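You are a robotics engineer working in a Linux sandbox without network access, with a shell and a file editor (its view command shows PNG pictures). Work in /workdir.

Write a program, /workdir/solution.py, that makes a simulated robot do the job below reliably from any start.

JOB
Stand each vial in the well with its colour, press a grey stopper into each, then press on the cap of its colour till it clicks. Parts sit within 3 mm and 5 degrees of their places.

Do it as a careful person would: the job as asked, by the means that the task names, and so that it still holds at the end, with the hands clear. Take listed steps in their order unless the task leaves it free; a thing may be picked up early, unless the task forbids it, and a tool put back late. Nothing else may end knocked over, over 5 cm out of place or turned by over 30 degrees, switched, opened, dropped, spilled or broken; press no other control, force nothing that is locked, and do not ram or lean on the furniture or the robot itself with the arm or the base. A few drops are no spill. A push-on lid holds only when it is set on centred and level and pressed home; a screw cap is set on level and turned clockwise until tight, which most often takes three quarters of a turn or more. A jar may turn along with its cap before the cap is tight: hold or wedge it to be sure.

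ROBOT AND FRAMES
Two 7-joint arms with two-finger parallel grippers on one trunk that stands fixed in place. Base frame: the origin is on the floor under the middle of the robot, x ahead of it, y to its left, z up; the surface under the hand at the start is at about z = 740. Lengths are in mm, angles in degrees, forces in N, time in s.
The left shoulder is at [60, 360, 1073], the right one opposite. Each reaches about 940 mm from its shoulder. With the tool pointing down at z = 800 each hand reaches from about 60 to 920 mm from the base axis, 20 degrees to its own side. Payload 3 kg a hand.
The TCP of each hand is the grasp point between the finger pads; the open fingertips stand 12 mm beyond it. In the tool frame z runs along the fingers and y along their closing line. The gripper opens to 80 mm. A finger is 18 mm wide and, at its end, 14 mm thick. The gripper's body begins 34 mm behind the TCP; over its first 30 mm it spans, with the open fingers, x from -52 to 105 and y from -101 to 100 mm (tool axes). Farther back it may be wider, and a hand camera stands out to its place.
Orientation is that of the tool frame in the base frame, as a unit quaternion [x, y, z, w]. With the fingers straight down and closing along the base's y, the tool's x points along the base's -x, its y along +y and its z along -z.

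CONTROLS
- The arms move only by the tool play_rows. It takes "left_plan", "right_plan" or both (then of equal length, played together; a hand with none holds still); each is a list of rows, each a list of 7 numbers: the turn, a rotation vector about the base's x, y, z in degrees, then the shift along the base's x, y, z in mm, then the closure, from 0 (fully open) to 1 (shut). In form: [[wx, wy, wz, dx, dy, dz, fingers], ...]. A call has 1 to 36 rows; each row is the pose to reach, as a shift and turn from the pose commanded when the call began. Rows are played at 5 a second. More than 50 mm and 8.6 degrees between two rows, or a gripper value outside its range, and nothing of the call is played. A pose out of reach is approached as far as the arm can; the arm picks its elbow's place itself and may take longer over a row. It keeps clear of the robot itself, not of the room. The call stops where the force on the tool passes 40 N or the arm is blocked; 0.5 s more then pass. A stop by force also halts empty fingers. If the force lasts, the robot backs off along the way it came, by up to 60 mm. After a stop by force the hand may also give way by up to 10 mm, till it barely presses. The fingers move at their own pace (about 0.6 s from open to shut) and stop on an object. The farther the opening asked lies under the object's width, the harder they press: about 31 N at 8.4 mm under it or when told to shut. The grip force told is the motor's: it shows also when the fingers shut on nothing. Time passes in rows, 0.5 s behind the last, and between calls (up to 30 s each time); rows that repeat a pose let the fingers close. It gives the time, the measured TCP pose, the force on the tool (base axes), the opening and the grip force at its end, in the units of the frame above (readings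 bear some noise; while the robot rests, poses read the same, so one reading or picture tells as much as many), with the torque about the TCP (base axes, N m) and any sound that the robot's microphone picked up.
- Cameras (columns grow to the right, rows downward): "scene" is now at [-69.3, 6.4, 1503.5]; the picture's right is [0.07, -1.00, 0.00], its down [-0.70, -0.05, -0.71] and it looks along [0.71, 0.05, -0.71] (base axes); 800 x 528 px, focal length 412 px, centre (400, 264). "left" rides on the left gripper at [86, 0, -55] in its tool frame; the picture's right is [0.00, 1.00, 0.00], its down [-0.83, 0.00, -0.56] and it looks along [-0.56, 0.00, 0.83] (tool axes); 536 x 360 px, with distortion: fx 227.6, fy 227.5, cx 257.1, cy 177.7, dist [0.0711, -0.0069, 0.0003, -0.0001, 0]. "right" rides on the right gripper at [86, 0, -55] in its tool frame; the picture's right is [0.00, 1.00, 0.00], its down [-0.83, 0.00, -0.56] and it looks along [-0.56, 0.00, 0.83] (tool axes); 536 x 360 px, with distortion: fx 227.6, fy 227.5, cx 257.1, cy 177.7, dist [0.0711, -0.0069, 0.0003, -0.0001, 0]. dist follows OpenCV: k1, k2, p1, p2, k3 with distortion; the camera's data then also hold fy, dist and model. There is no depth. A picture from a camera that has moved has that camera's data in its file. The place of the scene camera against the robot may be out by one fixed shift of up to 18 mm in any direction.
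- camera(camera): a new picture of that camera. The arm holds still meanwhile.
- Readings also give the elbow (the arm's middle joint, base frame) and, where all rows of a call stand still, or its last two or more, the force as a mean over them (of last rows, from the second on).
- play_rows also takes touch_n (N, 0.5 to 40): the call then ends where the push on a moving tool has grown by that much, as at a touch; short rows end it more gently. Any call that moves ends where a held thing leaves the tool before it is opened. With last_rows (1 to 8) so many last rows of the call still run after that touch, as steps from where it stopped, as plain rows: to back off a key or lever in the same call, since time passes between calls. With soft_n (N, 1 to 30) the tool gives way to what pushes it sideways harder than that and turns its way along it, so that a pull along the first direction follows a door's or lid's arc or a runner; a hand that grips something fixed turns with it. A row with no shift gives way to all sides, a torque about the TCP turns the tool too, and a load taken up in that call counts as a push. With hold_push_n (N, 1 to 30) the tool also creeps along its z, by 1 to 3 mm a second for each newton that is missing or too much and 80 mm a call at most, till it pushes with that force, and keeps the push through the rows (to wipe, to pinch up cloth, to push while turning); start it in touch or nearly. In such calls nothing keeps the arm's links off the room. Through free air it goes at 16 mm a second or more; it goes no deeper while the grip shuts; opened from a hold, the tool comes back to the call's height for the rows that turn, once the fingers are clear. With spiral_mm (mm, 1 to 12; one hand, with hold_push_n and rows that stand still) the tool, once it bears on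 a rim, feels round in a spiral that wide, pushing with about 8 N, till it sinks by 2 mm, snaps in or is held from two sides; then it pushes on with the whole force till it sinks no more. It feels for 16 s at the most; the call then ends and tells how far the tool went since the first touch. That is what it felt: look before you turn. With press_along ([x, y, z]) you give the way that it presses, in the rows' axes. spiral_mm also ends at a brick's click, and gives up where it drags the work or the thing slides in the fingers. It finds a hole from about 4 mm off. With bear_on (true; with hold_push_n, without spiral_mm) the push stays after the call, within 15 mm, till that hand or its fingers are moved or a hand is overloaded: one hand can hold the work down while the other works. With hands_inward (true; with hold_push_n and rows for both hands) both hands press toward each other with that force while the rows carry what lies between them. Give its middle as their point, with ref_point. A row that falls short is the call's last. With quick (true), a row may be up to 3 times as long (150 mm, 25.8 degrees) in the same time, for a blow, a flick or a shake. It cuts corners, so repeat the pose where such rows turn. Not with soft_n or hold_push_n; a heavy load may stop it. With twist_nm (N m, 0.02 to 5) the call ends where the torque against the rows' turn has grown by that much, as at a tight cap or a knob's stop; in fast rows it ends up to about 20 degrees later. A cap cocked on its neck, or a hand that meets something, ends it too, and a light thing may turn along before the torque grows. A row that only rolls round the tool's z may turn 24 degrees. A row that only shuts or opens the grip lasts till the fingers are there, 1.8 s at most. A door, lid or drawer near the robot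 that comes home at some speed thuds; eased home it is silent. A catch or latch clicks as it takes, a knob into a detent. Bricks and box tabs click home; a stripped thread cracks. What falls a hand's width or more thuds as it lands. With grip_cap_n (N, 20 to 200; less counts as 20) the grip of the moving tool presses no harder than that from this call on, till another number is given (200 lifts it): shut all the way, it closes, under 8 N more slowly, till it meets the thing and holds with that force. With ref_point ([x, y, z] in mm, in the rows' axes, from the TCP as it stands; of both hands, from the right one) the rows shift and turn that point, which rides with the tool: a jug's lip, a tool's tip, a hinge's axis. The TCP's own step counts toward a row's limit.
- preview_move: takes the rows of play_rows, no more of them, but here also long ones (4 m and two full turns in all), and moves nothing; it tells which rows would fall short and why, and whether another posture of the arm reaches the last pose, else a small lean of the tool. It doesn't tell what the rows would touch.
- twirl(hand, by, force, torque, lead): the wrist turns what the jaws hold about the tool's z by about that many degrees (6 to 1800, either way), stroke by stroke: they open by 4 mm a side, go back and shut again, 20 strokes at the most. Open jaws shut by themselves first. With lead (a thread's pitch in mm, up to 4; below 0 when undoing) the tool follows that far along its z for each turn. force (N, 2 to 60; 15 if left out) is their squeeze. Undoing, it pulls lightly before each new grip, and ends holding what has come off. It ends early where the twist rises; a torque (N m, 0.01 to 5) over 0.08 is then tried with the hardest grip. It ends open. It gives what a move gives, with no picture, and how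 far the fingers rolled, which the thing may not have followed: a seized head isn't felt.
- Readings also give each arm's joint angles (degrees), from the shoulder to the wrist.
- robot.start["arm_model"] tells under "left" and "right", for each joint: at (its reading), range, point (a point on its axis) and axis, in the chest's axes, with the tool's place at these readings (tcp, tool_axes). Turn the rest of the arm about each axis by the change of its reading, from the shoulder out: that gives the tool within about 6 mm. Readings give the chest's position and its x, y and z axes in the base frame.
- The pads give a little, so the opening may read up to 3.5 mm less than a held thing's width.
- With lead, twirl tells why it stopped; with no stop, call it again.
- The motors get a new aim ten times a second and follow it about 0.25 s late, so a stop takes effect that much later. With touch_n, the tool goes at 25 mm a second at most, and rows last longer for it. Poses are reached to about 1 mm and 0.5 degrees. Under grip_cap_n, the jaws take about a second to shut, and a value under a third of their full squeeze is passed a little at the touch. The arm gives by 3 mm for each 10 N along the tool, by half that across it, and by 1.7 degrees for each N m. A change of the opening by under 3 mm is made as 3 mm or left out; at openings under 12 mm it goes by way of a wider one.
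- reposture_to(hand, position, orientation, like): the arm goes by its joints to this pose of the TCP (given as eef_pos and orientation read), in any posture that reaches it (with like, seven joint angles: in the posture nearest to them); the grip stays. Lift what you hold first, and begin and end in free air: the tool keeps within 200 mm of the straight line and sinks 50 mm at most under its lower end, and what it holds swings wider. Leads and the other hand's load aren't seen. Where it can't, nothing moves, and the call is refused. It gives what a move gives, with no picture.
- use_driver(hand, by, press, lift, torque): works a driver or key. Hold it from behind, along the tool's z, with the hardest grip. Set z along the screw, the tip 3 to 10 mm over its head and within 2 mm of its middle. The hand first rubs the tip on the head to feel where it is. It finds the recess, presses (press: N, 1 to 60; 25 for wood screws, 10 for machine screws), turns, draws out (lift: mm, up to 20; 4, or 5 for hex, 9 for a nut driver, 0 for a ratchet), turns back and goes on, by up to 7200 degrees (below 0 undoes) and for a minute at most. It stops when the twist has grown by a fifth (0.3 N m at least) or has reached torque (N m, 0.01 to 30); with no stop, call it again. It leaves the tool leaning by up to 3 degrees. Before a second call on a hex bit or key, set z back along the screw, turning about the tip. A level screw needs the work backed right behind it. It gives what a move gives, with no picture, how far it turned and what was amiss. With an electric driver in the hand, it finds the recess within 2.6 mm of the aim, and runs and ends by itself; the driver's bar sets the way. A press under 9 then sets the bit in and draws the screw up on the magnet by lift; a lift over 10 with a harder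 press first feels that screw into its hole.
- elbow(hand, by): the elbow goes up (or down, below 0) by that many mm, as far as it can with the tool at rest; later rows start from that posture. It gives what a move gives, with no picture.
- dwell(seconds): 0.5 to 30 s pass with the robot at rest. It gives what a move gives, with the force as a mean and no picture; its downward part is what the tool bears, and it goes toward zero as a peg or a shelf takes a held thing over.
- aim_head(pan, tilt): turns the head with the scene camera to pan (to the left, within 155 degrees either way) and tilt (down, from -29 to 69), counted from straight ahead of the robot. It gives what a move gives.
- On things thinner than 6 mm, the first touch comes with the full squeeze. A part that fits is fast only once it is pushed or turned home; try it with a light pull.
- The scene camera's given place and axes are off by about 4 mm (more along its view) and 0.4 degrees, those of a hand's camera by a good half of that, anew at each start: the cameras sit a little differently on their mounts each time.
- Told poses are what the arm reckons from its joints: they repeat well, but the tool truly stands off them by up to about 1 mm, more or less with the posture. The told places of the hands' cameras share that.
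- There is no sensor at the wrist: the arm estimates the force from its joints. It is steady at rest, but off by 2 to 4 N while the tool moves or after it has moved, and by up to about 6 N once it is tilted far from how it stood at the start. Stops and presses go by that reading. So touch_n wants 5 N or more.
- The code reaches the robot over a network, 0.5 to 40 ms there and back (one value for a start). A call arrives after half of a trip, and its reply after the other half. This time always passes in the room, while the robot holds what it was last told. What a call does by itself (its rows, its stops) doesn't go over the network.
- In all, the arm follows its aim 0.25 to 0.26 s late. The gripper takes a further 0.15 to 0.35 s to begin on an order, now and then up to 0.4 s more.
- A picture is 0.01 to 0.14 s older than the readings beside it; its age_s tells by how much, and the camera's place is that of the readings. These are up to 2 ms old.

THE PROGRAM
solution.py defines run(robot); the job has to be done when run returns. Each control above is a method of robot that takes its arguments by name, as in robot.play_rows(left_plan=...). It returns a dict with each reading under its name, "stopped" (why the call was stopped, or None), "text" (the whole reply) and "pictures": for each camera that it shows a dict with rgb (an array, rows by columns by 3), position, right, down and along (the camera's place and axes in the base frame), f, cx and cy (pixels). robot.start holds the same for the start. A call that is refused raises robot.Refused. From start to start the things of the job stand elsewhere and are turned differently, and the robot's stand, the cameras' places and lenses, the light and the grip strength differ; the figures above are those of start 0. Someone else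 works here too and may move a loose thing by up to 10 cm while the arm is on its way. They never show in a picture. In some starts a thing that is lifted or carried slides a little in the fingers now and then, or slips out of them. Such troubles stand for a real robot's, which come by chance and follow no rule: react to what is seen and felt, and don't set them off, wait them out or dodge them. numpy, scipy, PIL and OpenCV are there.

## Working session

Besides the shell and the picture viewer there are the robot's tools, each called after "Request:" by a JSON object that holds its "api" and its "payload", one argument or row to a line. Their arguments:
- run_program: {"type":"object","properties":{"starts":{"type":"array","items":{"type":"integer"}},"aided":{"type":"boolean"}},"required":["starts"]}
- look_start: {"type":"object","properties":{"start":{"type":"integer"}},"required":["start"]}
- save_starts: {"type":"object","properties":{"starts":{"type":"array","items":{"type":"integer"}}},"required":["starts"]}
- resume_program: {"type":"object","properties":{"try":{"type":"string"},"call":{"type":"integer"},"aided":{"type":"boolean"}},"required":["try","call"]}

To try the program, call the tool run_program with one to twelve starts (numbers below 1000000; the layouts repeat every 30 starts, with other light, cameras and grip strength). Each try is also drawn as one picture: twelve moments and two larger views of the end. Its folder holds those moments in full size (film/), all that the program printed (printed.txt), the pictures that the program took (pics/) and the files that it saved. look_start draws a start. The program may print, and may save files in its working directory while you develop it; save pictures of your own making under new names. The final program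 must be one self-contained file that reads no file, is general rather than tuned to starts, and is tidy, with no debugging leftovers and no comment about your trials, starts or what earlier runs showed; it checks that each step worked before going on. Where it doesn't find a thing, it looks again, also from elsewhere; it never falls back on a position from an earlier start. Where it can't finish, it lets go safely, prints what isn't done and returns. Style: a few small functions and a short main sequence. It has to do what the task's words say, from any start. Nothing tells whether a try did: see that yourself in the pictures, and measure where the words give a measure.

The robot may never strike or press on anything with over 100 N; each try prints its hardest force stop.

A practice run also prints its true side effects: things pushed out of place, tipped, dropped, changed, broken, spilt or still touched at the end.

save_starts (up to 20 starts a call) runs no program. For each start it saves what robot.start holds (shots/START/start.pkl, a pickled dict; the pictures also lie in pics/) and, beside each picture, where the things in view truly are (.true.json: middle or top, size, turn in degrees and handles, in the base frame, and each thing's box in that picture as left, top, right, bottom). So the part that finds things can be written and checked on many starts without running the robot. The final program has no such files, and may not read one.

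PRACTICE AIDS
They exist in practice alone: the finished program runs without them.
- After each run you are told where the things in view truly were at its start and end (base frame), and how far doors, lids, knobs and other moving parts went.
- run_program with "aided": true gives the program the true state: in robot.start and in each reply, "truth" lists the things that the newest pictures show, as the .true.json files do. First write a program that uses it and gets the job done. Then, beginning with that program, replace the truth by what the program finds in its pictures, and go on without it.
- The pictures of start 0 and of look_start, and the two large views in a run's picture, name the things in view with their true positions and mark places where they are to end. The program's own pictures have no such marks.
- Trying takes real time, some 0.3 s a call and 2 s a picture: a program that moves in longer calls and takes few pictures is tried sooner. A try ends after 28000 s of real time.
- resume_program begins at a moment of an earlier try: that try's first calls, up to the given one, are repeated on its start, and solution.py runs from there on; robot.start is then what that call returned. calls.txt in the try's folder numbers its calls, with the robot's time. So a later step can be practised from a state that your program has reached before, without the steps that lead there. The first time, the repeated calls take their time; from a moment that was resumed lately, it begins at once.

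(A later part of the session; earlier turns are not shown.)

```bash
cd /workdir; cat src/a_head.py src/b_view.py
```

```text
"""Stands three vials in their wells, stoppers them and caps them.

The hand cameras find the things by fitting their known outlines. A planner
picks hand and grasp by reach and clearance. Parts that lie, lean, are out of
reach or would get shut in are first set upright on a free spot of the board.
Lengths are in mm, angles in degrees, places in the base frame.
"""
from collections import Counter, namedtuple
from copy import copy
from dataclasses import dataclass
from functools import partial
from itertools import islice, product

import cv2
import numpy as np
from scipy import ndimage
from scipy.optimize import least_squares
from scipy.spatial.transform import Rotation

X, Y, Z = np.eye(3)
CORNERS = np.array([[1, 1, 0], [-1, 1, 0], [-1, -1, 0], [1, -1, 0]])
COLOURS = ("red", "green", "blue")
HUE = dict(zip(COLOURS, 2.1 * np.eye(3) - 0.7), dark=-np.ones(3) / 3, any=np.zeros(3))

TABLE, BOARD_TOP, WELL_FLOOR, BLOCK_TOP = 740.0, 749.0, 755.0, 777.0
BOARD_HALF, BLOCK_HALF = np.array([140.0, 380.0]), np.array([120.0, 40.0])
BOARD_RIM, WELL_PITCH, RING_RADII = 4.0, 78.0, (28.9, 33.9)

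# The parts' shapes, as (radius, low, high) along the axis, counted from the middle.
DRUMS = {"vial": ((26.0, -47.0, 25.0), (16.0, 25.0, 47.0)),
         "stopper": ((11.0, -6.5, 2.0), (15.5, 2.0, 6.0)),
         "cap": ((20.0, -7.5, 7.5),)}
LIP, FLANGE, CAP_SIDE = (15.9, 41.4, 46.1), (15.45, 2.2, 5.6), (19.5, -7.4, 5.9)
BANDS = ((-18.8, -14.7), (4.2, 13.6))
SEAT_HEIGHT = {"vial": 802.0, "stopper": 848.5, "cap": 850.5}

Pose = namedtuple("Pose", "p R")


# ---------------------------------------------------------------- geometry

def unit(v):
    return v / (np.linalg.norm(v, axis=-1, keepdims=True) + 1e-12)


def turn(axis, degrees):
    return Rotation.from_rotvec(np.asarray(axis) * degrees, degrees=True).as_matrix()


def angle(a, b):
    return float(np.degrees(np.arccos(np.clip(unit(a) @ unit(b), -1, 1))))


def heading(v):
    return float(np.degrees(np.arctan2(v[1], v[0])))


def placed(pose, points):
    """Points of the pose's own frame, in the base frame."""
    return pose.p + np.asarray(points) @ pose.R.T


def local(pose, points):
    """Points of the base frame, in the pose's own frame."""
    return (np.asarray(points) - pose.p) @ pose.R


def flat_pose(x, y, z, yaw=0.0):
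    return Pose(np.array([x, y, z], float), turn(Z, yaw))


def grid(*axes):
    return np.stack(np.meshgrid(*axes, indexing="ij"), -1).astype(float)


def spokes(count):
    a = (np.arange(count) + 0.5) * 2 * np.pi / count
    return np.c_[np.cos(a), np.sin(a), 0 * a]




def compose(outer, inner):
    return Pose(placed(outer, inner.p), outer.R @ inner.R)


def inverse(pose):
    return Pose(-pose.p @ pose.R, pose.R.T)


def tipped(tilt, toward):
    """Axes with z tipped by tilt toward a heading, and y level."""
    return turn(Z, toward) @ turn(Y, tilt)


def box_gap(pose, half, points):
    """How far points lie outside a box; below 0 inside."""
    over = np.abs(local(pose, points)) - half
    return np.linalg.norm(np.maximum(over, 0), axis=-1) + np.minimum(over.max(-1), 0)


@dataclass(eq=False)
class Part:
    """A vial, stopper or cap; its pose is that of its middle, with z along its axis."""
    kind: str
    colour: str
    pose: Pose

    def __str__(self):
        return f"{self.colour} {self.kind}"

    def at(self, pose):
        return Part(self.kind, self.colour, pose)

    @property
    def tilt(self):
        return angle(self.pose.R[:, 2], Z)

    def hull(self, margin=0.0):
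        rims = [spokes(16) * (radius + margin) + Z * height
                for radius, low, high in DRUMS[self.kind] for height in (low, high)]
        return placed(self.pose, np.vstack(rims))

    def resting(self, floor):
        """The part, raised or lowered till it bears on a floor."""
        return self.at(Pose(self.pose.p + Z * (floor - self.hull()[:, 2].min()), self.pose.R))

    def gap(self, points):
        q = local(self.pose, points)
        across, gaps = np.hypot(q[..., 0], q[..., 1]), []
        for radius, low, high in DRUMS[self.kind]:
            out, over = across - radius, np.maximum(low - q[..., 2], q[..., 2] - high)
            gaps.append(np.hypot(np.maximum(out, 0), np.maximum(over, 0)) + np.minimum(np.maximum(out, over), 0))
        return np.min(gaps, 0)
# ---------------------------------------------------------------- pictures

def told_camera(picture):
    u, _, vt = np.linalg.svd(np.array([picture[k] for k in ("right", "down", "along")], float).T)
    return Pose(np.array(picture["position"], float), u @ vt)


class View:
    """A picture, evened out in brightness, with its camera's pose."""

    def __init__(self, picture, camera):
        self.camera = camera
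        self.focal = np.array([picture["f"], picture.get("fy", picture["f"])])
        self.centre = np.array([picture["cx"], picture["cy"]]) - 0.5
        self.dist = picture.get("dist", np.zeros(5))
        rgb = picture["rgb"].astype(np.float32)
        self.rgb = rgb / np.float32(np.percentile(rgb.mean(2), 96))
        self.clear = np.ones(rgb.shape[:2], np.float32)
        self._slopes = {}

    def project(self, points):
        q = local(self.camera, points)
        xy = np.clip(q[..., :2] / np.maximum(q[..., 2:], 1e-3), -1.6, 1.6)
        x, y = xy[..., 0], xy[..., 1]
        r2 = x * x + y * y
        k1, k2, p1, p2, k3 = self.dist
        gain = 1 + r2 * (k1 + r2 * (k2 + r2 * k3))
        bent = np.stack([x * gain + 2 * p1 * x * y + p2 * (r2 + 2 * x * x),
                         y * gain + 2 * p2 * x * y + p1 * (r2 + 2 * y * y)], -1)
        return bent * self.focal + self.centre

    @staticmethod
    def sample(image, pixels):
        return cv2.remap(image, pixels.astype(np.float32), None, cv2.INTER_LINEAR)

    def without(self, hulls):
        """The view, less what lies behind the convex hull of each of these sets of points."""
        view = copy(self)
        view.clear = self.clear.copy()
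        for points in hulls:
            cv2.fillConvexPoly(view.clear, cv2.convexHull(np.round(self.project(points)).astype(np.int32)), 0.0)
        return view

    def shows(self, point):
        return self.sample(self.clear, self.project(point)[None, None])[0, 0] > 0.5

    def scale(self, point):
        """Pixels per mm at a point."""
        return self.focal[0] / max(local(self.camera, point)[2], 30.0)

    def slopes(self, blur):
        """The colours' steps along columns and rows, at this blur in pixels."""
        blur = float(min((0.7, 1.0, 1.5, 2.2, 3.2), key=lambda b: abs(np.log(b / blur))))
        if blur not in self._slopes:
            smooth = cv2.GaussianBlur(self.rgb, (0, 0), blur) * np.float32(2.5 * np.hypot(blur, 0.9))
            self._slopes[blur] = np.gradient(smooth, axis=1), np.gradient(smooth, axis=0)
        return self._slopes[blur]


# ---------------------------------------------------------------- outlines
# An outline is a table of edge points in a thing's own frame, as seen from the
# eye: point, tangent, the side that has the hue, and that hue ("any": unknown).

def edge(points, along, inward, hue):
    return np.stack(np.broadcast_arrays(points, along, inward, HUE[hue]), 1).astype(float)


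def line(a, b, inward, hue, count):
    return edge(np.linspace(a, b, count), np.subtract(b, a), inward, hue)


def circle(radius, height, out, inward, hue):
    return edge(out * radius + Z * height, np.cross(Z, out), inward, hue)


def flanks(radius, low, high, eye, hue, count):
    """The two straight sides of a cylinder's silhouette."""
    spread = np.degrees(np.arccos(min(radius / max(np.hypot(*eye[:2]), 1e-6), 1.0)))
    outs = [turn(Z, heading(eye) + sign * spread)[:, 0] for sign in (1, -1)]
    sides = np.vstack([line(o * radius + Z * low, o * radius + Z * high, -o, hue, count) for o in outs])
    return sides if spread > 60 else sides[:0]


def disc(radius, low, high, eye, hue, count, crease=True):
    """A short cylinder's silhouette, with the crease of the face that is in view."""
    out = spokes(count)
    side = out @ eye > radius
    rims = [flanks(radius, 0.7 * low + 0.3 * high, 0.3 * low + 0.7 * high, eye, hue, 2)]
    for height, up in ((high, 1), (low, -1)):
        if (eye[2] - height) * up > 0:
            rims.append(circle(radius, height, out[~side], -out[~side], hue))
            if crease:
                rims.append(circle(radius, height, out[side], -out[side], "any"))
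        else:
            rims.append(circle(radius, height, out[side], -up * Z, hue))
    return np.vstack(rims)


def cap_outline(colour, eye):
    return disc(*CAP_SIDE, eye, colour, 36, crease=False)


def stopper_outline(_, eye):
    radius, under, _ = FLANGE
    plug = disc(*DRUMS["stopper"][0], eye, "any", 16)
    plug = plug[plug[:, 0, 2] < under - 1]
    if eye[2] > under:
        point = plug[:, 0]
        through = point + (eye - point) * ((under - point[:, 2]) / (eye[2] - point[:, 2]))[:, None]
        plug = plug[np.hypot(*through.T[:2]) > radius + 1]
    return np.vstack([disc(*FLANGE, eye, "any", 32), plug])


def vial_outline(colour, eye):
    radius, foot, _ = DRUMS["vial"][0]
    out = spokes(36)
    out = out[(unit(eye - out * radius) * out).sum(1) > 0.25]
    rims = [circle(radius + 0.15, height, out, side * Z, colour)
            for band in BANDS for height, side in zip(band, (1, -1))]
    end = (circle(radius - 1, foot + 1, spokes(20), -spokes(20), "any") if eye[2] < foot
           else disc(*LIP, eye, "any", 20, crease=False))
    return np.vstack(rims + [flanks(radius, foot + 8, BANDS[1][1], eye, "any", 10), end])


def block_outline(_, eye):
    out = spokes(28)
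    rings = [circle(radius, 0, out, side * out, colour) + [X * WELL_PITCH * (k - 1), 0 * X, 0 * X, 0 * X]
             for k, colour in enumerate(COLOURS) for radius, side in zip(RING_RADII, (1, -1))]
    return np.vstack(rings)


def board_outline(_, eye):
    corners = CORNERS * [*(BOARD_HALF - BOARD_RIM), 0]
    return np.vstack([line(a, b, -unit(a + b), "dark", 30) for a, b in zip(corners, np.roll(corners, 1, 0))])


def pads_outline(opening, eye):
    """The black pads against the fingers and the background, in the tool's frame."""
    edges = []
    for side in (1, -1):
        def at(x, y, z):
            return np.array([x, side * (opening / 2 + y), z])
        edges += [line(at(8.4, 9.5, 8.75), at(8.4, 9.65, -3.25), -side * Y, "dark", 10),
                  line(at(6.4, 8.07, -5.25), at(-7.6, 8.07, -5.25), -side * Y, "dark", 10),
                  line(at(8.4, 2.5, 10.32), at(8.4, 7, 10.32), -Z, "dark", 5),
                  line(at(-9.6, 2, -4.52), at(-9.6, 6, -4.52), X, "dark", 5)]
    return np.vstack(edges)


# ---------------------------------------------------------------- fitting

def trace(outline, pose, view):
    """An outline's points, their pixels, their normals there and their hues."""
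    edges = outline(local(pose, view.camera.p))
    points = edges[:, 0]
    pixels, ahead, inside = (view.project(placed(pose, points + 0.2 * unit(step)))
                             for step in (0 * points, edges[:, 1], edges[:, 2]))
    normals = unit(ahead - pixels)[:, ::-1] * [1, -1]
    normals *= np.where(((inside - pixels) * normals).sum(1) < 0, -1, 1)[:, None]
    return points, pixels, normals.astype(np.float32), edges[:, 3].astype(np.float32)


def contrast(view, pixels, normals, hues, blur):
    """How strong an edge of the right kind lies at these pixels (tries x points)."""
    du, dv = (view.sample(slope, pixels) for slope in view.slopes(blur))
    across = du * normals[:, :1] + dv * normals[:, 1:]
    strength = np.einsum("tpc,pc->tp", across, hues)
    plain = ~hues.any(1)
    if plain.any():
        along = du[:, plain] * normals[plain, 1:] - dv[:, plain] * normals[plain, :1]
        strength[:, plain] = salience(across[:, plain]) - salience(along)
    return strength


def salience(steps):
    light = steps.mean(-1)
    return np.sqrt(light ** 2 + 3 * (steps[..., 0] - steps[..., 2]) ** 2)


def match(outline, pose, views, blur, shifts=np.zeros((1, 3))):
    """How well the outline fits the views, from 0 to 1, for each shift of the pose."""
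    total, count = 0.0, 5.0
    for view in views:
        _, pixels, normals, hues = trace(outline, pose, view)
        if len(pixels):
            pixels = pixels + (view.project(pose.p + shifts) - view.project(pose.p))[:, None]
            clear = view.sample(view.clear, pixels) * min(view.scale(pose.p), 1.0) ** 2
            strength = contrast(view, pixels, normals, hues, blur * view.scale(pose.p))
            total, count = total + (np.tanh(strength / 0.12) * clear).sum(1), count + clear.sum(1)
    return total / count + np.zeros(len(shifts))


def nudged(pose, change):
    return Pose(pose.p + change[:3], turn(change[3:], 1) @ pose.R)


def nearest_edges(outline, pose, view, reach):
    """For each of the outline's points, the best edge within reach (mm) of it."""
    points, pixels, normals, hues = trace(outline, pose, view)
    if not len(points):
        return points, pixels, normals, np.zeros(0)
    span = max(reach * view.scale(pose.p), 1.5)
    steps = np.linspace(-span, span, 21)[:, None]
    strength = contrast(view, pixels + steps[..., None] * normals, normals, hues, span / 5)
    best = (strength * (1 - 0.4 * (steps / span) ** 2))[1:-1].argmax(0) + 1
    before, peak, after = (strength[best + k, np.arange(len(best))] for k in (-1, 0, 1))
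    between = np.clip(0.5 * (after - before) / np.maximum(2 * peak - before - after, 1e-6), -1, 1)
    found = pixels + (steps[best, 0] + between * span / 10)[:, None] * normals
    weight = np.tanh(np.maximum(peak - 0.02, 0) / 0.12) * view.sample(view.clear, found[None])[0]
    return points, found, normals, weight


def fit(outline, pose, views, freedom, reaches=(4, 3, 2, 1.2)):
    """Moves the pose, by the rows of freedom (shift and turn), onto the edges seen."""
    for reach in reaches:
        rows, misses, weights = [], [], []
        for view in views:
            points, found, normals, weight = nearest_edges(outline, pose, view, reach)

            def miss(change):
                return ((view.project(placed(nudged(pose, change), points)) - found) * normals).sum(1)
            misses.append(miss(np.zeros(6)))
            rows.append(np.array([miss(0.1 * way) - misses[-1] for way in freedom]).T / 0.1)
            weights.append(weight)
        rows, misses, weights = np.vstack(rows), np.concatenate(misses), np.concatenate(weights)
        step = np.zeros(len(freedom))
        for tolerance in (3.0, 1.5, 1.0, 0.7, 0.5):
            trust = rows.T * weights / (1 + ((misses + rows @ step) / tolerance) ** 2)
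            step = np.linalg.solve(trust @ rows + 0.02 * np.eye(len(step)), -trust @ misses)
        pose = nudged(pose, step @ freedom)
    return pose


SLIDE, SHIFT, SLIDE_TURN, FREE = (np.eye(6)[k] for k in ([0, 1], [0, 1, 2], [0, 1, 5], range(6)))


def find_mount(picture, tool, opening):
    """The camera's true pose on the gripper, from where it sees the finger pads."""
    told = told_camera(picture)
    view = View(picture, Pose(local(tool, told.p), tool.R.T @ told.R))

    def outline(eye):
        return pads_outline(opening, eye)
    tries = [flat_pose(*(view.camera.R[:, 2] * depth)) for depth in range(-12, 13, 2)]
    across = grid(np.arange(-7, 7.1, 0.7), np.arange(-7, 7.1, 0.7), [0]).reshape(-1, 3) @ view.camera.R.T
    scores = np.array([match(outline, pose, [view], 0.6, across) for pose in tries])
    depth, shift = np.unravel_index(scores.argmax(), scores.shape)
    pads = Pose(tries[depth].p + across[shift], np.eye(3))
    pads = fit(outline, pads, [view], np.vstack([SHIFT, np.r_[0, 0, 0, view.camera.R[:, 2]]]), (1.5, 1, 0.8))
    return Pose(local(pads, view.camera.p), pads.R.T @ view.camera.R)
```

```bash
cd /workdir; cat src/c_find.py
```

```text
# ---------------------------------------------------------------- finding things

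CELL = 2.5
MAP = grid(np.arange(380, 1090, CELL), np.arange(-620, 640, CELL), [0])[:, :, 0]
PRINT_SPOTS = {"red": ((-64, -95, 59), (-47, 36, 90), (-50, 171, 85), (-34, 81, 114)),
               "green": ((-65, -134, 59), (-49, 0, 86), (-51, 135, 82), (-33, 119, 114)),
               "blue": ((-65, -174, 59), (-52, -36, 81), (-55, 98, 77), (-32, 157, 113))}
OUTLINES = {"vial": vial_outline, "stopper": stopper_outline, "cap": cap_outline}
TILTS = {"vial": (57, 90), "stopper": (35, 62, 180), "cap": (22, 90)}
SEEDS = {"vial": (790, 14, 0.003), "stopper": (BOARD_TOP, 8, 0.09), "cap": (757, 8, 0.05)}
SURE, FAIR = 0.55, 0.3


def top_view(views, height, measure):
    """A map of a measure of the colours at one height: the mean over the views."""
    total, weight = 0.0, 0.1
    for view in views:
        pixels = view.project(MAP + Z * height)
        seen = view.sample(view.clear, pixels)
        total, weight = total + seen * measure(view.sample(view.rgb, pixels), seen), weight + seen
    return (total / weight).astype(np.float32)


def tint(colour):
    """The measure of how strongly a colour stands out from the other two."""
    k = COLOURS.index(colour)
    return lambda rgb, _: np.clip((rgb[..., k] - np.delete(rgb, k, -1).max(-1)) / (rgb[..., k] + 0.2) - 0.12, 0, 0.25)


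def blurred(chart, width):
    return cv2.GaussianBlur(chart, (0, 0), width / CELL)


def best_place(marks, height, yaws):
    """The flat pose at which the marks, each a map and a point, sum up highest."""
    def shifted(chart, offset):
        shift = np.float32([[1, 0, -offset[1] / CELL], [0, 1, -offset[0] / CELL]])
        return cv2.warpAffine(chart, shift, chart.shape[::-1])
    best = (-np.inf, None)
    for yaw in yaws:
        total = sum(shifted(chart, turn(Z, yaw) @ point) for chart, point in marks)
        if total.max() > best[0]:
            best = total.max(), flat_pose(*MAP.reshape(-1, 3)[total.argmax(), :2], height, yaw)
    return best[1]


def find_board(views):
    dark = blurred(top_view(views, BOARD_TOP, lambda rgb, _: np.clip(0.7 - rgb.mean(-1), 0, 0.25)), 4)
    slopes = np.gradient(dark)
    marks = [(side[0] * slopes[0] + side[1] * slopes[1], point)
             for point, _, side, _ in board_outline(None, None)[::2].astype(np.float32)]
    outline = partial(board_outline, None)
    pose = fit(outline, best_place(marks, BOARD_TOP, range(-12, 13)), views, SLIDE_TURN, (8, 5, 3))
    return pose if match(outline, pose, views, 1.5)[0] > FAIR else None


def find_leaflet(views, board):
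    behind = local(board, MAP)[..., 0] > BOARD_HALF[0]
    marks = [(np.minimum(blurred(top_view(views, TABLE + spot[2], tint(colour)), 5), 0.1) * behind, spot)
             for colour, spots in PRINT_SPOTS.items() for spot in spots]
    return best_place(marks, TABLE, range(-12, 13))


def find_block(views):
    distance = np.hypot(*grid(*[np.arange(-18, 19) * CELL] * 2).transpose(2, 0, 1)) - np.mean(RING_RADII)
    ring = np.exp(-(distance / 4) ** 2) - 0.4 * np.exp(-(distance / 10) ** 2)
    marks = [(cv2.filter2D(top_view(views, BLOCK_TOP, tint(colour)), -1, ring), X * WELL_PITCH * (k - 1))
             for k, colour in enumerate(COLOURS)]
    return refind_block(best_place(marks, BLOCK_TOP, range(0, 360, 2)), views)


def refind_block(pose, views):
    outline = partial(block_outline, None)
    pose = fit(outline, pose, views, SLIDE_TURN)
    return pose if match(outline, pose, views, 0.8)[0] > FAIR else None


def greyness(on_board, rgb, seen):
    """The measure of grey things: lighter than the board, less warm than the table."""
    light, cool = np.log(rgb.mean(-1) + 0.05), np.log((rgb[..., 2] + 0.05) / (rgb[..., 0] + 0.05))
    total = 0.0
    for region, shade in ((on_board, 0.5 * light), (~on_board, 2 * cool)):
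        around = blurred(shade * seen * region, 30) / (blurred(seen * region, 30) + 1e-3)
        total = total + region * np.clip(shade - around - 0.02, 0, 0.25)
    return total


def outline_of(part):
    return partial(OUTLINES[part.kind], part.colour)


def score(part, views):
    return match(outline_of(part), part.pose, views, 0.5)[0]


def search(guesses, views, span):
    """The best fit among the guessed poses of a part, each shifted by up to span."""
    steps = np.linspace(-span, span, 15)
    shifts, found = grid(steps, steps, [0]).reshape(-1, 3), []
    for guess in guesses:
        scores = match(outline_of(guess), guess.pose, views, span / 12, shifts)
        found.append((scores.max(), guess.at(Pose(guess.pose.p + shifts[scores.argmax()], guess.pose.R))))
    best = [part for _, part in sorted(found, key=lambda pair: -pair[0])[:3]]
    fits = [part.at(fit(outline_of(part), part.pose, views, FREE if part.tilt % 180 > 1 else SLIDE)) for part in best]
    return max(fits, key=lambda part: score(part, views))


class Scene:
    """What stands where: the fixtures, the loose parts, and what each well holds."""

    def __init__(self, board, leaflet, block):
        self.board, self.leaflet, self.block = board, leaflet, block
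        self.loose, self.fitted = [], set()

    def seat(self, kind, colour):
        """A part as it is to end, in or over the well of a colour."""
        x, y, _ = placed(self.block, X * WELL_PITCH * (COLOURS.index(colour) - 1))
        return Part(kind, "grey" if kind == "stopper" else colour, flat_pose(x, y, SEAT_HEIGHT[kind]))

    def parts(self):
        return self.loose + [self.seat(*step) for step in self.fitted]

    def changed(self, without=None, fitted=()):
        """The scene as it would be with a loose part gone and more parts fitted."""
        scene = copy(self)
        scene.loose, scene.fitted = [part for part in self.loose if part is not without], self.fitted | set(fitted)
        return scene

    def boxes(self):
        """Table, board, block and leaflet, each as a pose and half its size."""
        return [(flat_pose(700, 0, TABLE - 100), np.array([900, 900, 100])),
                (Pose(self.board.p - Z * 50, self.board.R), np.r_[BOARD_HALF, 50]),
                (Pose(self.block.p - Z * 14, self.block.R), np.r_[BLOCK_HALF, 14]),
                (compose(self.leaflet, Pose(np.array([2.0, 0, 113]), turn(Y, 30))), np.array([34, 216, 156]))]

    def gaps(self, points):
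        """For each thing, how near it comes to the points."""
        low, high = points.min(0) - 80, points.max(0) + 80
        near = [part for part in self.parts() if (low < part.pose.p).all() and (part.pose.p < high).all()]
        return np.array([box_gap(*box, points).min() for box in self.boxes()] + [part.gap(points).min() for part in near])

    def off_board(self, points):
        return (np.abs(local(self.board, points)[..., :2]) - BOARD_HALF).max(-1)

    def board_sides(self):
        rings = [CORNERS * [*(BOARD_HALF + more), 0] - Z * down for more, down in ((-7, 0), (2, 0), (2, 9))]
        return [placed(self.board, np.vstack([ring[[k - 1, k]] for ring in rings])) for k in range(4)]

    def lookalikes(self, kind):
        """The hulls of what could pass for a loose part: block, name tag, fitted parts, leaflet."""
        hulls = [placed(self.block, grid([-123, 123], [-43, 43], [-28, 1]).reshape(-1, 3)),
                 placed(self.board, grid([-136, -104], [238, 372], [0]).reshape(-1, 3))]
        hulls += [self.seat(*step).hull(3) for step in self.fitted]
        leaflet = [[x, y, z] for x, z in ((-100, 0), (54, 265), (97, 0)) for y in (-214, 214)]
        return hulls if kind == "vial" else hulls + [placed(self.leaflet, leaflet)]

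    def unblocked(self, view, part):
        """The view, less the other parts that stand before this one."""
        def distance(one):
            return np.linalg.norm((one.pose.p - view.camera.p)[:2])
        return view.without([other.hull(1) for other in self.parts()
                             if distance(other) < distance(part) and other.gap(part.pose.p) > 10])

    def guesses(self, part, point, tilts):
        outside = self.off_board(point)
        floors = [BOARD_TOP] * int(outside < 25) + [TABLE] * int(outside > -25)
        return [part.at(Pose(point, tipped(tilt, toward))).resting(floor)
                for tilt in tilts for toward in range(0, 360, 20 if tilt % 180 else 360) for floor in floors]

    def seeds(self, part, views, margin):
        """The spots within a margin of the board that hint at such a part, each with its strength."""
        height, width, clear = SEEDS[part.kind]
        if part.kind == "stopper":
            views = [view.without(self.board_sides()) for view in views]
        measure = partial(greyness, self.off_board(MAP) < 0) if part.kind == "stopper" else tint(part.colour)
        chart = blurred(top_view(views, height, measure), width) / clear
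        points = MAP + Z * height
        ahead, aside = local(self.leaflet, points).transpose(2, 0, 1)[:2]
        free = (ahead < np.where(np.abs(aside) < 212, -70, 100)) & (self.off_board(points) < margin)
        free &= box_gap(*self.boxes()[2], points) > 14
        tops = (chart == ndimage.maximum_filter(chart, 11)) & (chart > 0.5) & free
        order = np.argsort(-chart[tops])
        return list(zip(points[tops][order], np.minimum(chart[tops][order], 1.0)))

    def examine(self, part, seed, views, tilts):
        """The score and the pose of the part near a seed; upright unless a tilt fits better."""
        near = [view for view in views if view.shows(seed)] or views
        span = 42 if part.kind == "vial" else 14
        upright = search(self.guesses(part, seed, (0,)), near, span)
        tilted = search(self.guesses(part, seed, tilts), near, span) if tilts else upright
        better = tilted.tilt > 10 and score(tilted, views) > score(upright, views) + 0.04
        return (score(tilted, views), tilted) if better else (score(upright, views), upright)

    def find(self, part, count, views, margin):
        """Looks all over the views for so many loose parts of one kind and colour."""
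        views = [view.without(self.lookalikes(part.kind) + [other.hull(2) for other in self.loose]) for view in views]
        found, parts = [], []
        for seed, strength in self.seeds(part, views, margin)[:2 * count + 4]:
            if sum(value > SURE for value, _ in found) < count:
                value, one = self.examine(part, seed, views, TILTS[part.kind])
                found.append((value * strength ** 2, one))
        for value, one in sorted(found, key=lambda pair: -pair[0]):
            if value > FAIR and all(other.gap(one.pose.p) > 5 for other in parts):
                parts.append(one)
                note("found", one, value)
        return parts[:count]
```

```bash
cd /workdir; cat src/d_plan.py src/e_hand.py
```

```text
# ---------------------------------------------------------------- reach and clearance

SIDES = {"left": 1, "right": -1}
DOWN = np.diag([-1.0, 1.0, -1.0])
TIP = np.array([9.0, 0.0, 12.2])
HAND_BOXES = (((-21, 21), (-101, 101), (-100, -34)), ((-52, -28), (-16, 16), (-82, -42)),
              ((75, 110), (-14, 14), (-84, -47)), ((21, 82), (-14, 14), (-95, -68)),
              ((-42, 42), (-42, 42), (-250, -100)), ((-75, -20), (-75, -20), (-150, -115)))
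FINGER_BOXES = (((-9, 9), (0, 14), (-5, 12.2)), ((-10, 10), (6, 20), (-20, -5)), ((-10, 10), (10, 26), (-34, -20)))


def skin(box, spacing):
    points = grid(*(np.linspace(a, b, int((b - a) / spacing) + 2) for a, b in box)).reshape(-1, 3)
    return points[np.isclose(points[:, :, None], box).any((1, 2))]


BODY = np.vstack([skin(box, 16) for box in HAND_BOXES])
FINGER = np.vstack([skin(box, 8) for box in FINGER_BOXES])


def fingers(opening):
    finger = FINGER + Y * opening / 2
    return np.vstack([finger, finger * [1, -1, 1]])


def strain(side, tool, slack=0.0):
    """How hard a pose is for the arm, from 0 up; infinite beyond its reach or its wrist's range."""
    shoulder, z = np.array([60.0, 360.0 * SIDES[side], 1073.0]), tool.R[:, 2]
    forearm = unit((tool.p - shoulder) * [1, 1, 0]) - 0.5 * Z
    for _ in range(5):
        out = unit(forearm - z * (forearm @ z))
        span = tool.p - 207 * z - 88 * out - shoulder
        length, level = np.linalg.norm(span), unit(span * [1, 1, 0])
        fold = np.arccos(np.clip((393 ** 2 + length ** 2 - 327 ** 2) / (2 * 393 * length), -1, 1))
        pitch = np.arcsin(span[2] / length) - fold - np.radians(12)
        forearm = level * np.cos(pitch) + Z * np.sin(pitch)
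    roll = SIDES[side] * np.degrees(np.arctan2(np.cross(out, tool.R[:, 0]) @ z, -out @ tool.R[:, 0]))
    roll, bend = abs((roll + 225) % 360 - 180), angle(forearm, z)
    if not 300 < length < 706 + slack / 2 or roll > 135 + slack or not 25 - slack / 2 < bend < 140 + slack:
        return np.inf
    return (max(length - 650, 0) / 40) ** 2 + (max(roll - 90, 0) / 45) ** 2 + (max(45 - bend, 0) / 20) ** 2


def crowding(scene, tool, opening):
    """How near the hand comes to things, from 0 up; infinite where it would touch."""
    gaps = np.r_[scene.gaps(placed(tool, fingers(opening))) + 3, scene.gaps(placed(tool, BODY))]
    return np.inf if gaps.min() < 4.5 else ((np.maximum(18 - gaps, 0) / 9) ** 2).sum()


def swing_of(R):
    """Splits the tool's turn into a lean (a rotation vector) and a yaw."""
    axis = np.cross(R[:, 2], Z)
    lean = unit(axis) * angle(R[:, 2], -Z)
    return lean, heading((turn(lean, -1) @ R @ DOWN)[:, 0])


def between(a, b, step, turns=0):
    """Poses from a to b, so spaced that each may be one row; with turns, the long way round."""
    (lean_a, yaw_a), (lean_b, yaw_b) = swing_of(a.R), swing_of(b.R)
    yaw = (yaw_b - yaw_a + 180) % 360 - 180
    yaw -= 360 * turns * np.sign(yaw)
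    count = int(max(np.linalg.norm(b.p - a.p) / step, (abs(yaw) + np.linalg.norm(lean_b - lean_a)) / 8.2)) + 1
    return [Pose(a.p + (b.p - a.p) * t, turn(lean_a + (lean_b - lean_a) * t, 1) @ turn(Z, yaw_a + yaw * t) @ DOWN)
            for t in np.arange(1, count + 1) / count]


def moved(pose, shift):
    return Pose(pose.p + shift, pose.R)


def route(scene, side, start, goal, opening, held=None):
    """The poses of a clear way over the things from start to goal, or None."""
    points = np.vstack([BODY, fingers(opening)] + ([held.hull()] if held else []))
    top, step = max(start.p[2], goal.p[2]), 30 if held else 42
    ends = min(scene.gaps(placed(pose, points)).min() for pose in (start, goal))
    for back, lift, turns in sorted(product((0, 70, 160), (0, 25, 50, 80, 120), (0, 1)), key=lambda o: o[0] + o[1] + 99 * o[2]):
        over = [moved(pose, Z * (top + lift - pose.p[2])) for pose in (start, goal)]
        stops = [start, over[0], moved(over[0], -X * back), moved(over[1], -X * back), over[1], goal]
        legs = [between(a, b, step, turns * (k == 2)) for k, (a, b) in enumerate(zip(stops, stops[1:]))]
        poses = [pose for leg in legs for pose in leg]
        if all(strain(side, pose, 20) < np.inf for pose in poses) and all(
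                scene.gaps(placed(pose, points)).min() > min(18, ends - 2) for leg in legs[1:4] for pose in leg):
            return poses
    return None


# ---------------------------------------------------------------- grasps

# How far along a part's axis the pads reach, and the part's width there.
GRIPS = {"vial": ((32.0, 32.0), (-4.0, 52.0), (-20.0, 52.0), (-34.0, 52.0)), "stopper": ((-1.0, 31.0),), "cap": ((-4.0, 40.0),)}
RIGHTS_ITSELF = {"vial": (0,), "stopper": (0, 15, 30), "cap": (0, 15, 30)}
PLAY = 13.0
Hold = namedtuple("Hold", "side pose width cost")
Plan = namedtuple("Plan", "cost hold grasp goal")


def pitched(pitch, point, height):
    """A part's pose in the tool's frame, with its axis through a point at a height of the part."""
    R = turn(Y, pitch) @ DOWN
    return Pose(point - R[:, 2] * height, R)


def holds(part, pitches):
    for (level, width), pitch, side in product(GRIPS[part.kind], pitches, SIDES):
        depth = 8.7 * abs(np.cos(np.radians(pitch))) + 9 * abs(np.sin(np.radians(pitch)))
        pose = pitched(pitch, 3.5 * Z, level + depth)
        if part.at(pose).gap(BODY).min() > 4:
            swings = abs(level + depth + 8) * abs(np.sin(np.radians(part.tilt))) if part.kind == "vial" else 0
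            yield Hold(side, pose, width, (pitch != 0) + swings / 12)


def tool_poses(part, inside):
    """The tool's poses, closing level, that have the part at this pose in the tool's frame."""
    axis = part.pose.R[:, 2]
    turns = ([tipped(part.tilt, heading(axis)) @ turn(Z, spin) for spin in (0, 180)] if 5 < part.tilt < 175
             else [tipped(180 * (axis[2] < 0), yaw) for yaw in range(0, 360, 15)])
    tools = [compose(Pose(part.pose.p, R), inverse(inside)) for R in turns]
    return [tool for tool in tools if tool.R[2, 2] < -0.4]


def best_tool(scene, hold, tools, near):
    """The cost of the easiest of these tool poses and that pose; turning from near costs a little."""
    def effort(tool):
        return (strain(hold.side, tool) + (angle(tool.R[:, 2], -Z) / 18) ** 2
                + angle(tool.R[:, 0], near.R[:, 0]) / 150)
    best = np.inf, None
    for cost, tool in sorted(((effort(tool), tool) for tool in tools), key=lambda pair: pair[0]):
        if cost < best[0]:
            best = min(best, (cost + crowding(scene, tool, hold.width + PLAY), tool), key=lambda pair: pair[0])
    return best


def grasps(scene, part, hands, pitches):
    """Each hold that a hand can take of a loose part, with its cost and the tool's pose."""
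    rest = scene.changed(without=part)
    for hold in holds(part, pitches):
        cost, tool = best_tool(rest, hold, tool_poses(part, hold.pose), hands[hold.side])
        if tool:
            yield cost + hold.cost, hold, tool


def plan_fitting(scene, part, seat, hands):
    """The easiest way to take an upright part straight to its seat, or None."""
    plans, rest = [], scene.changed(without=part)
    for cost, hold, grasp in grasps(scene, part, hands, range(-30, 31, 10)) if part.tilt < 5 else ():
        more, tool = best_tool(rest, hold, tool_poses(seat, hold.pose), grasp)
        if tool and hold.width < 50:
            plans.append(Plan(cost + more, hold, grasp, seat))
    return min(plans, key=lambda plan: plan.cost, default=None)


def free_spots(scene, part):
    """Spots on the board with room all round, the roomiest and nearest first."""
    spots = placed(scene.board, grid([-85, -35, 15], np.arange(-300, 301, 40), [0]).reshape(-1, 3))
    tag = placed(scene.board, [-120, 305, 0])

    def cost(spot):
        room = min(scene.gaps((spot + Z * 20)[None])[2:].min(), np.linalg.norm(spot - tag) - 60)
        far = min(np.hypot(spot[0] - 60, spot[1] - 360 * sign) for sign in (1, -1))
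        return np.inf if room < 45 else (max(110 - room, 0) / 20) ** 2 + np.linalg.norm(spot - part.pose.p) / 80 + max(far - 650, 0) / 30
    return [spot for value, spot in sorted(((cost(spot), spot) for spot in spots), key=lambda pair: pair[0]) if value < np.inf]


def set_downs(part, spot, tilts):
    """The poses in which a part may be let go on a spot, for each of these tilts."""
    return [part.at(Pose(spot, tipped(tilt, toward))).resting(BOARD_TOP)
            for tilt in tilts for toward in range(0, 360, 30 if tilt else 360)]


def best_set_down(scene, hold, goals, near):
    best = np.inf, None, None
    for goal in goals:
        cost, tool = best_tool(scene, hold, tool_poses(goal, hold.pose), near)
        best = min(best, (cost + (goal.tilt % 90 / 15) ** 2, tool, goal), key=lambda three: three[0])
    return best


def plan_staging(scene, part, hands, usable):
    """The easiest way to stand a part on a usable free spot; failing that, to lay it there."""
    rest = scene.changed(without=part)
    options = sorted(grasps(scene, part, hands, range(-150, 151, 10)), key=lambda three: three[0])
    for tilts in (RIGHTS_ITSELF[part.kind], (90,)):
        for spot in islice(filter(usable, free_spots(rest, part)), 3):
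            best, goals = Plan(np.inf, None, None, None), set_downs(part, spot, tilts)
            for cost, hold, grasp in options:
                if cost < best.cost:
                    more, _, goal = best_set_down(rest, hold, goals, grasp)
                    best = min(best, Plan(cost + more, hold, grasp, goal), key=lambda plan: plan.cost)
            if best.hold:
                return best
    return None
# ---------------------------------------------------------------- the hands

class Trouble(Exception):
    """A step did not go as it should."""


class Hand:
    """One arm with its gripper and its camera."""

    def __init__(self, robot, side):
        self.robot, self.side = robot, side
        self.held, self.sounds = None, ""
        self.read(robot.start)
        self.opening = self.width
        self.mount = find_mount(robot.start["pictures"][side], self.pose, self.width)

    def read(self, reply):
        turned = Rotation.from_quat(reply[self.side + "_orientation"]).as_matrix()
        self.pose = Pose(np.array(reply[self.side + "_eef_pos"], float), turned)
        self.width = reply[self.side + "_gripper_width"]
        self.sounds += str(reply.get("heard") or "")

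    def rows(self, poses):
        return [[*Rotation.from_matrix(pose.R @ self.pose.R.T).as_rotvec(degrees=True).tolist(),
                 *(pose.p - self.pose.p).tolist(), float(np.clip(1 - self.opening / 80, 0, 1))] for pose in poses]

    def play(self, poses, **options):
        """Plays one call and tells whether it ran to its end."""
        reply = self.robot.play_rows(**{self.side + "_plan": self.rows(poses)}, **options)
        self.read(reply)
        note("play", self, poses, options, reply)
        if self.held and self.width < 12:
            part, self.held = self.held, None
            raise Trouble(f"the {part} slipped out of the fingers")
        return not reply["stopped"]

    def follow(self, poses):
        while poses:
            turns = np.cumsum([angle(a.R[:, 0], b.R[:, 0]) for a, b in zip([self.pose] + poses, poses)])
            count = min(36, int((turns < 150).sum()))
            if not self.play(poses[:count]):
                raise Trouble(f"the {self.side} arm was stopped on its way")
            poses = poses[count:]

    def shift(self, by, step=25):
        self.follow(between(self.pose, moved(self.pose, by), step))

    def travel(self, scene, goal):
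        way = route(scene, self.side, self.pose, goal, max(self.width, self.opening), self.held)
        if not way:
            raise Trouble(f"the {self.side} hand has no clear way")
        self.follow(way)

    def feel(self, goal, step, force):
        """Goes straight to the goal, unless it touches something first; tells whether it did."""
        return not self.play(between(self.pose, goal, step), touch_n=force)

    def grip(self, opening):
        self.opening = opening
        self.play([self.pose] * 2)

    def release(self, width):
        self.held = None
        self.grip(width + PLAY)

    def view(self, picture):
        view, finger = View(picture, compose(self.pose, self.mount)), FINGER + Y * (self.width / 2 - 0.5)
        pieces = [finger[finger[:, 2] >= -5], finger[(finger[:, 2] <= -5) & (FINGER[:, 1] >= 6)]]
        return view.without([placed(self.pose, piece * [1.15, sign, 1]) for piece in pieces for sign in (1, -1)])

    def look(self):
        reply = self.robot.camera(camera=self.side)
        note("look", self, reply)
        return self.view(reply["pictures"][self.side])

    def carried(self):
        """The held part, in the base frame."""
        return self.held.at(compose(self.pose, self.held.pose))

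    def measure_held(self, view):
        """Finds out how the held part really sits between the fingers."""
        part, (x, y, z) = self.carried(), self.pose.R.T
        outline, steps = outline_of(part), np.arange(-10, 10.1, 1.0)
        across, down = np.r_[x, 0 * X], np.r_[z, 0 * X]
        level = np.cross(y, part.pose.R[:, 2])
        steady = fit(outline, part.pose, [view], np.array([np.r_[level, 0 * X], np.r_[y, 0 * X]]))
        shifts = grid(steps, [0], steps).reshape(-1, 3) @ self.pose.R.T
        tries = [nudged(part.pose, np.r_[0 * X, y * swing]) for swing in range(-30, 31, 6)]
        scores = np.array([match(outline, pose, [view], 0.9, shifts) for pose in tries])
        swing, shift = np.unravel_index(scores.argmax(), scores.shape)
        freedom = np.array([across, down, np.r_[y, 0 * X], np.r_[0 * X, y]])
        slid = fit(outline, moved(tries[swing], shifts[shift]), [view], freedom, (2, 1.5, 1, 1))
        values = [match(outline, pose, [view], 0.4)[0] for pose in (steady, slid)]
        differs = np.linalg.norm(slid.p - steady.p) > 2 or angle(slid.R[:, 2], steady.R[:, 2]) > 4
        best = slid if differs and values[1] > values[0] + 0.02 else steady
        note("held", self, part, steady, slid, values, best is slid)
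        if max(values) > FAIR:
            self.held = part.at(compose(inverse(self.pose), best))
```

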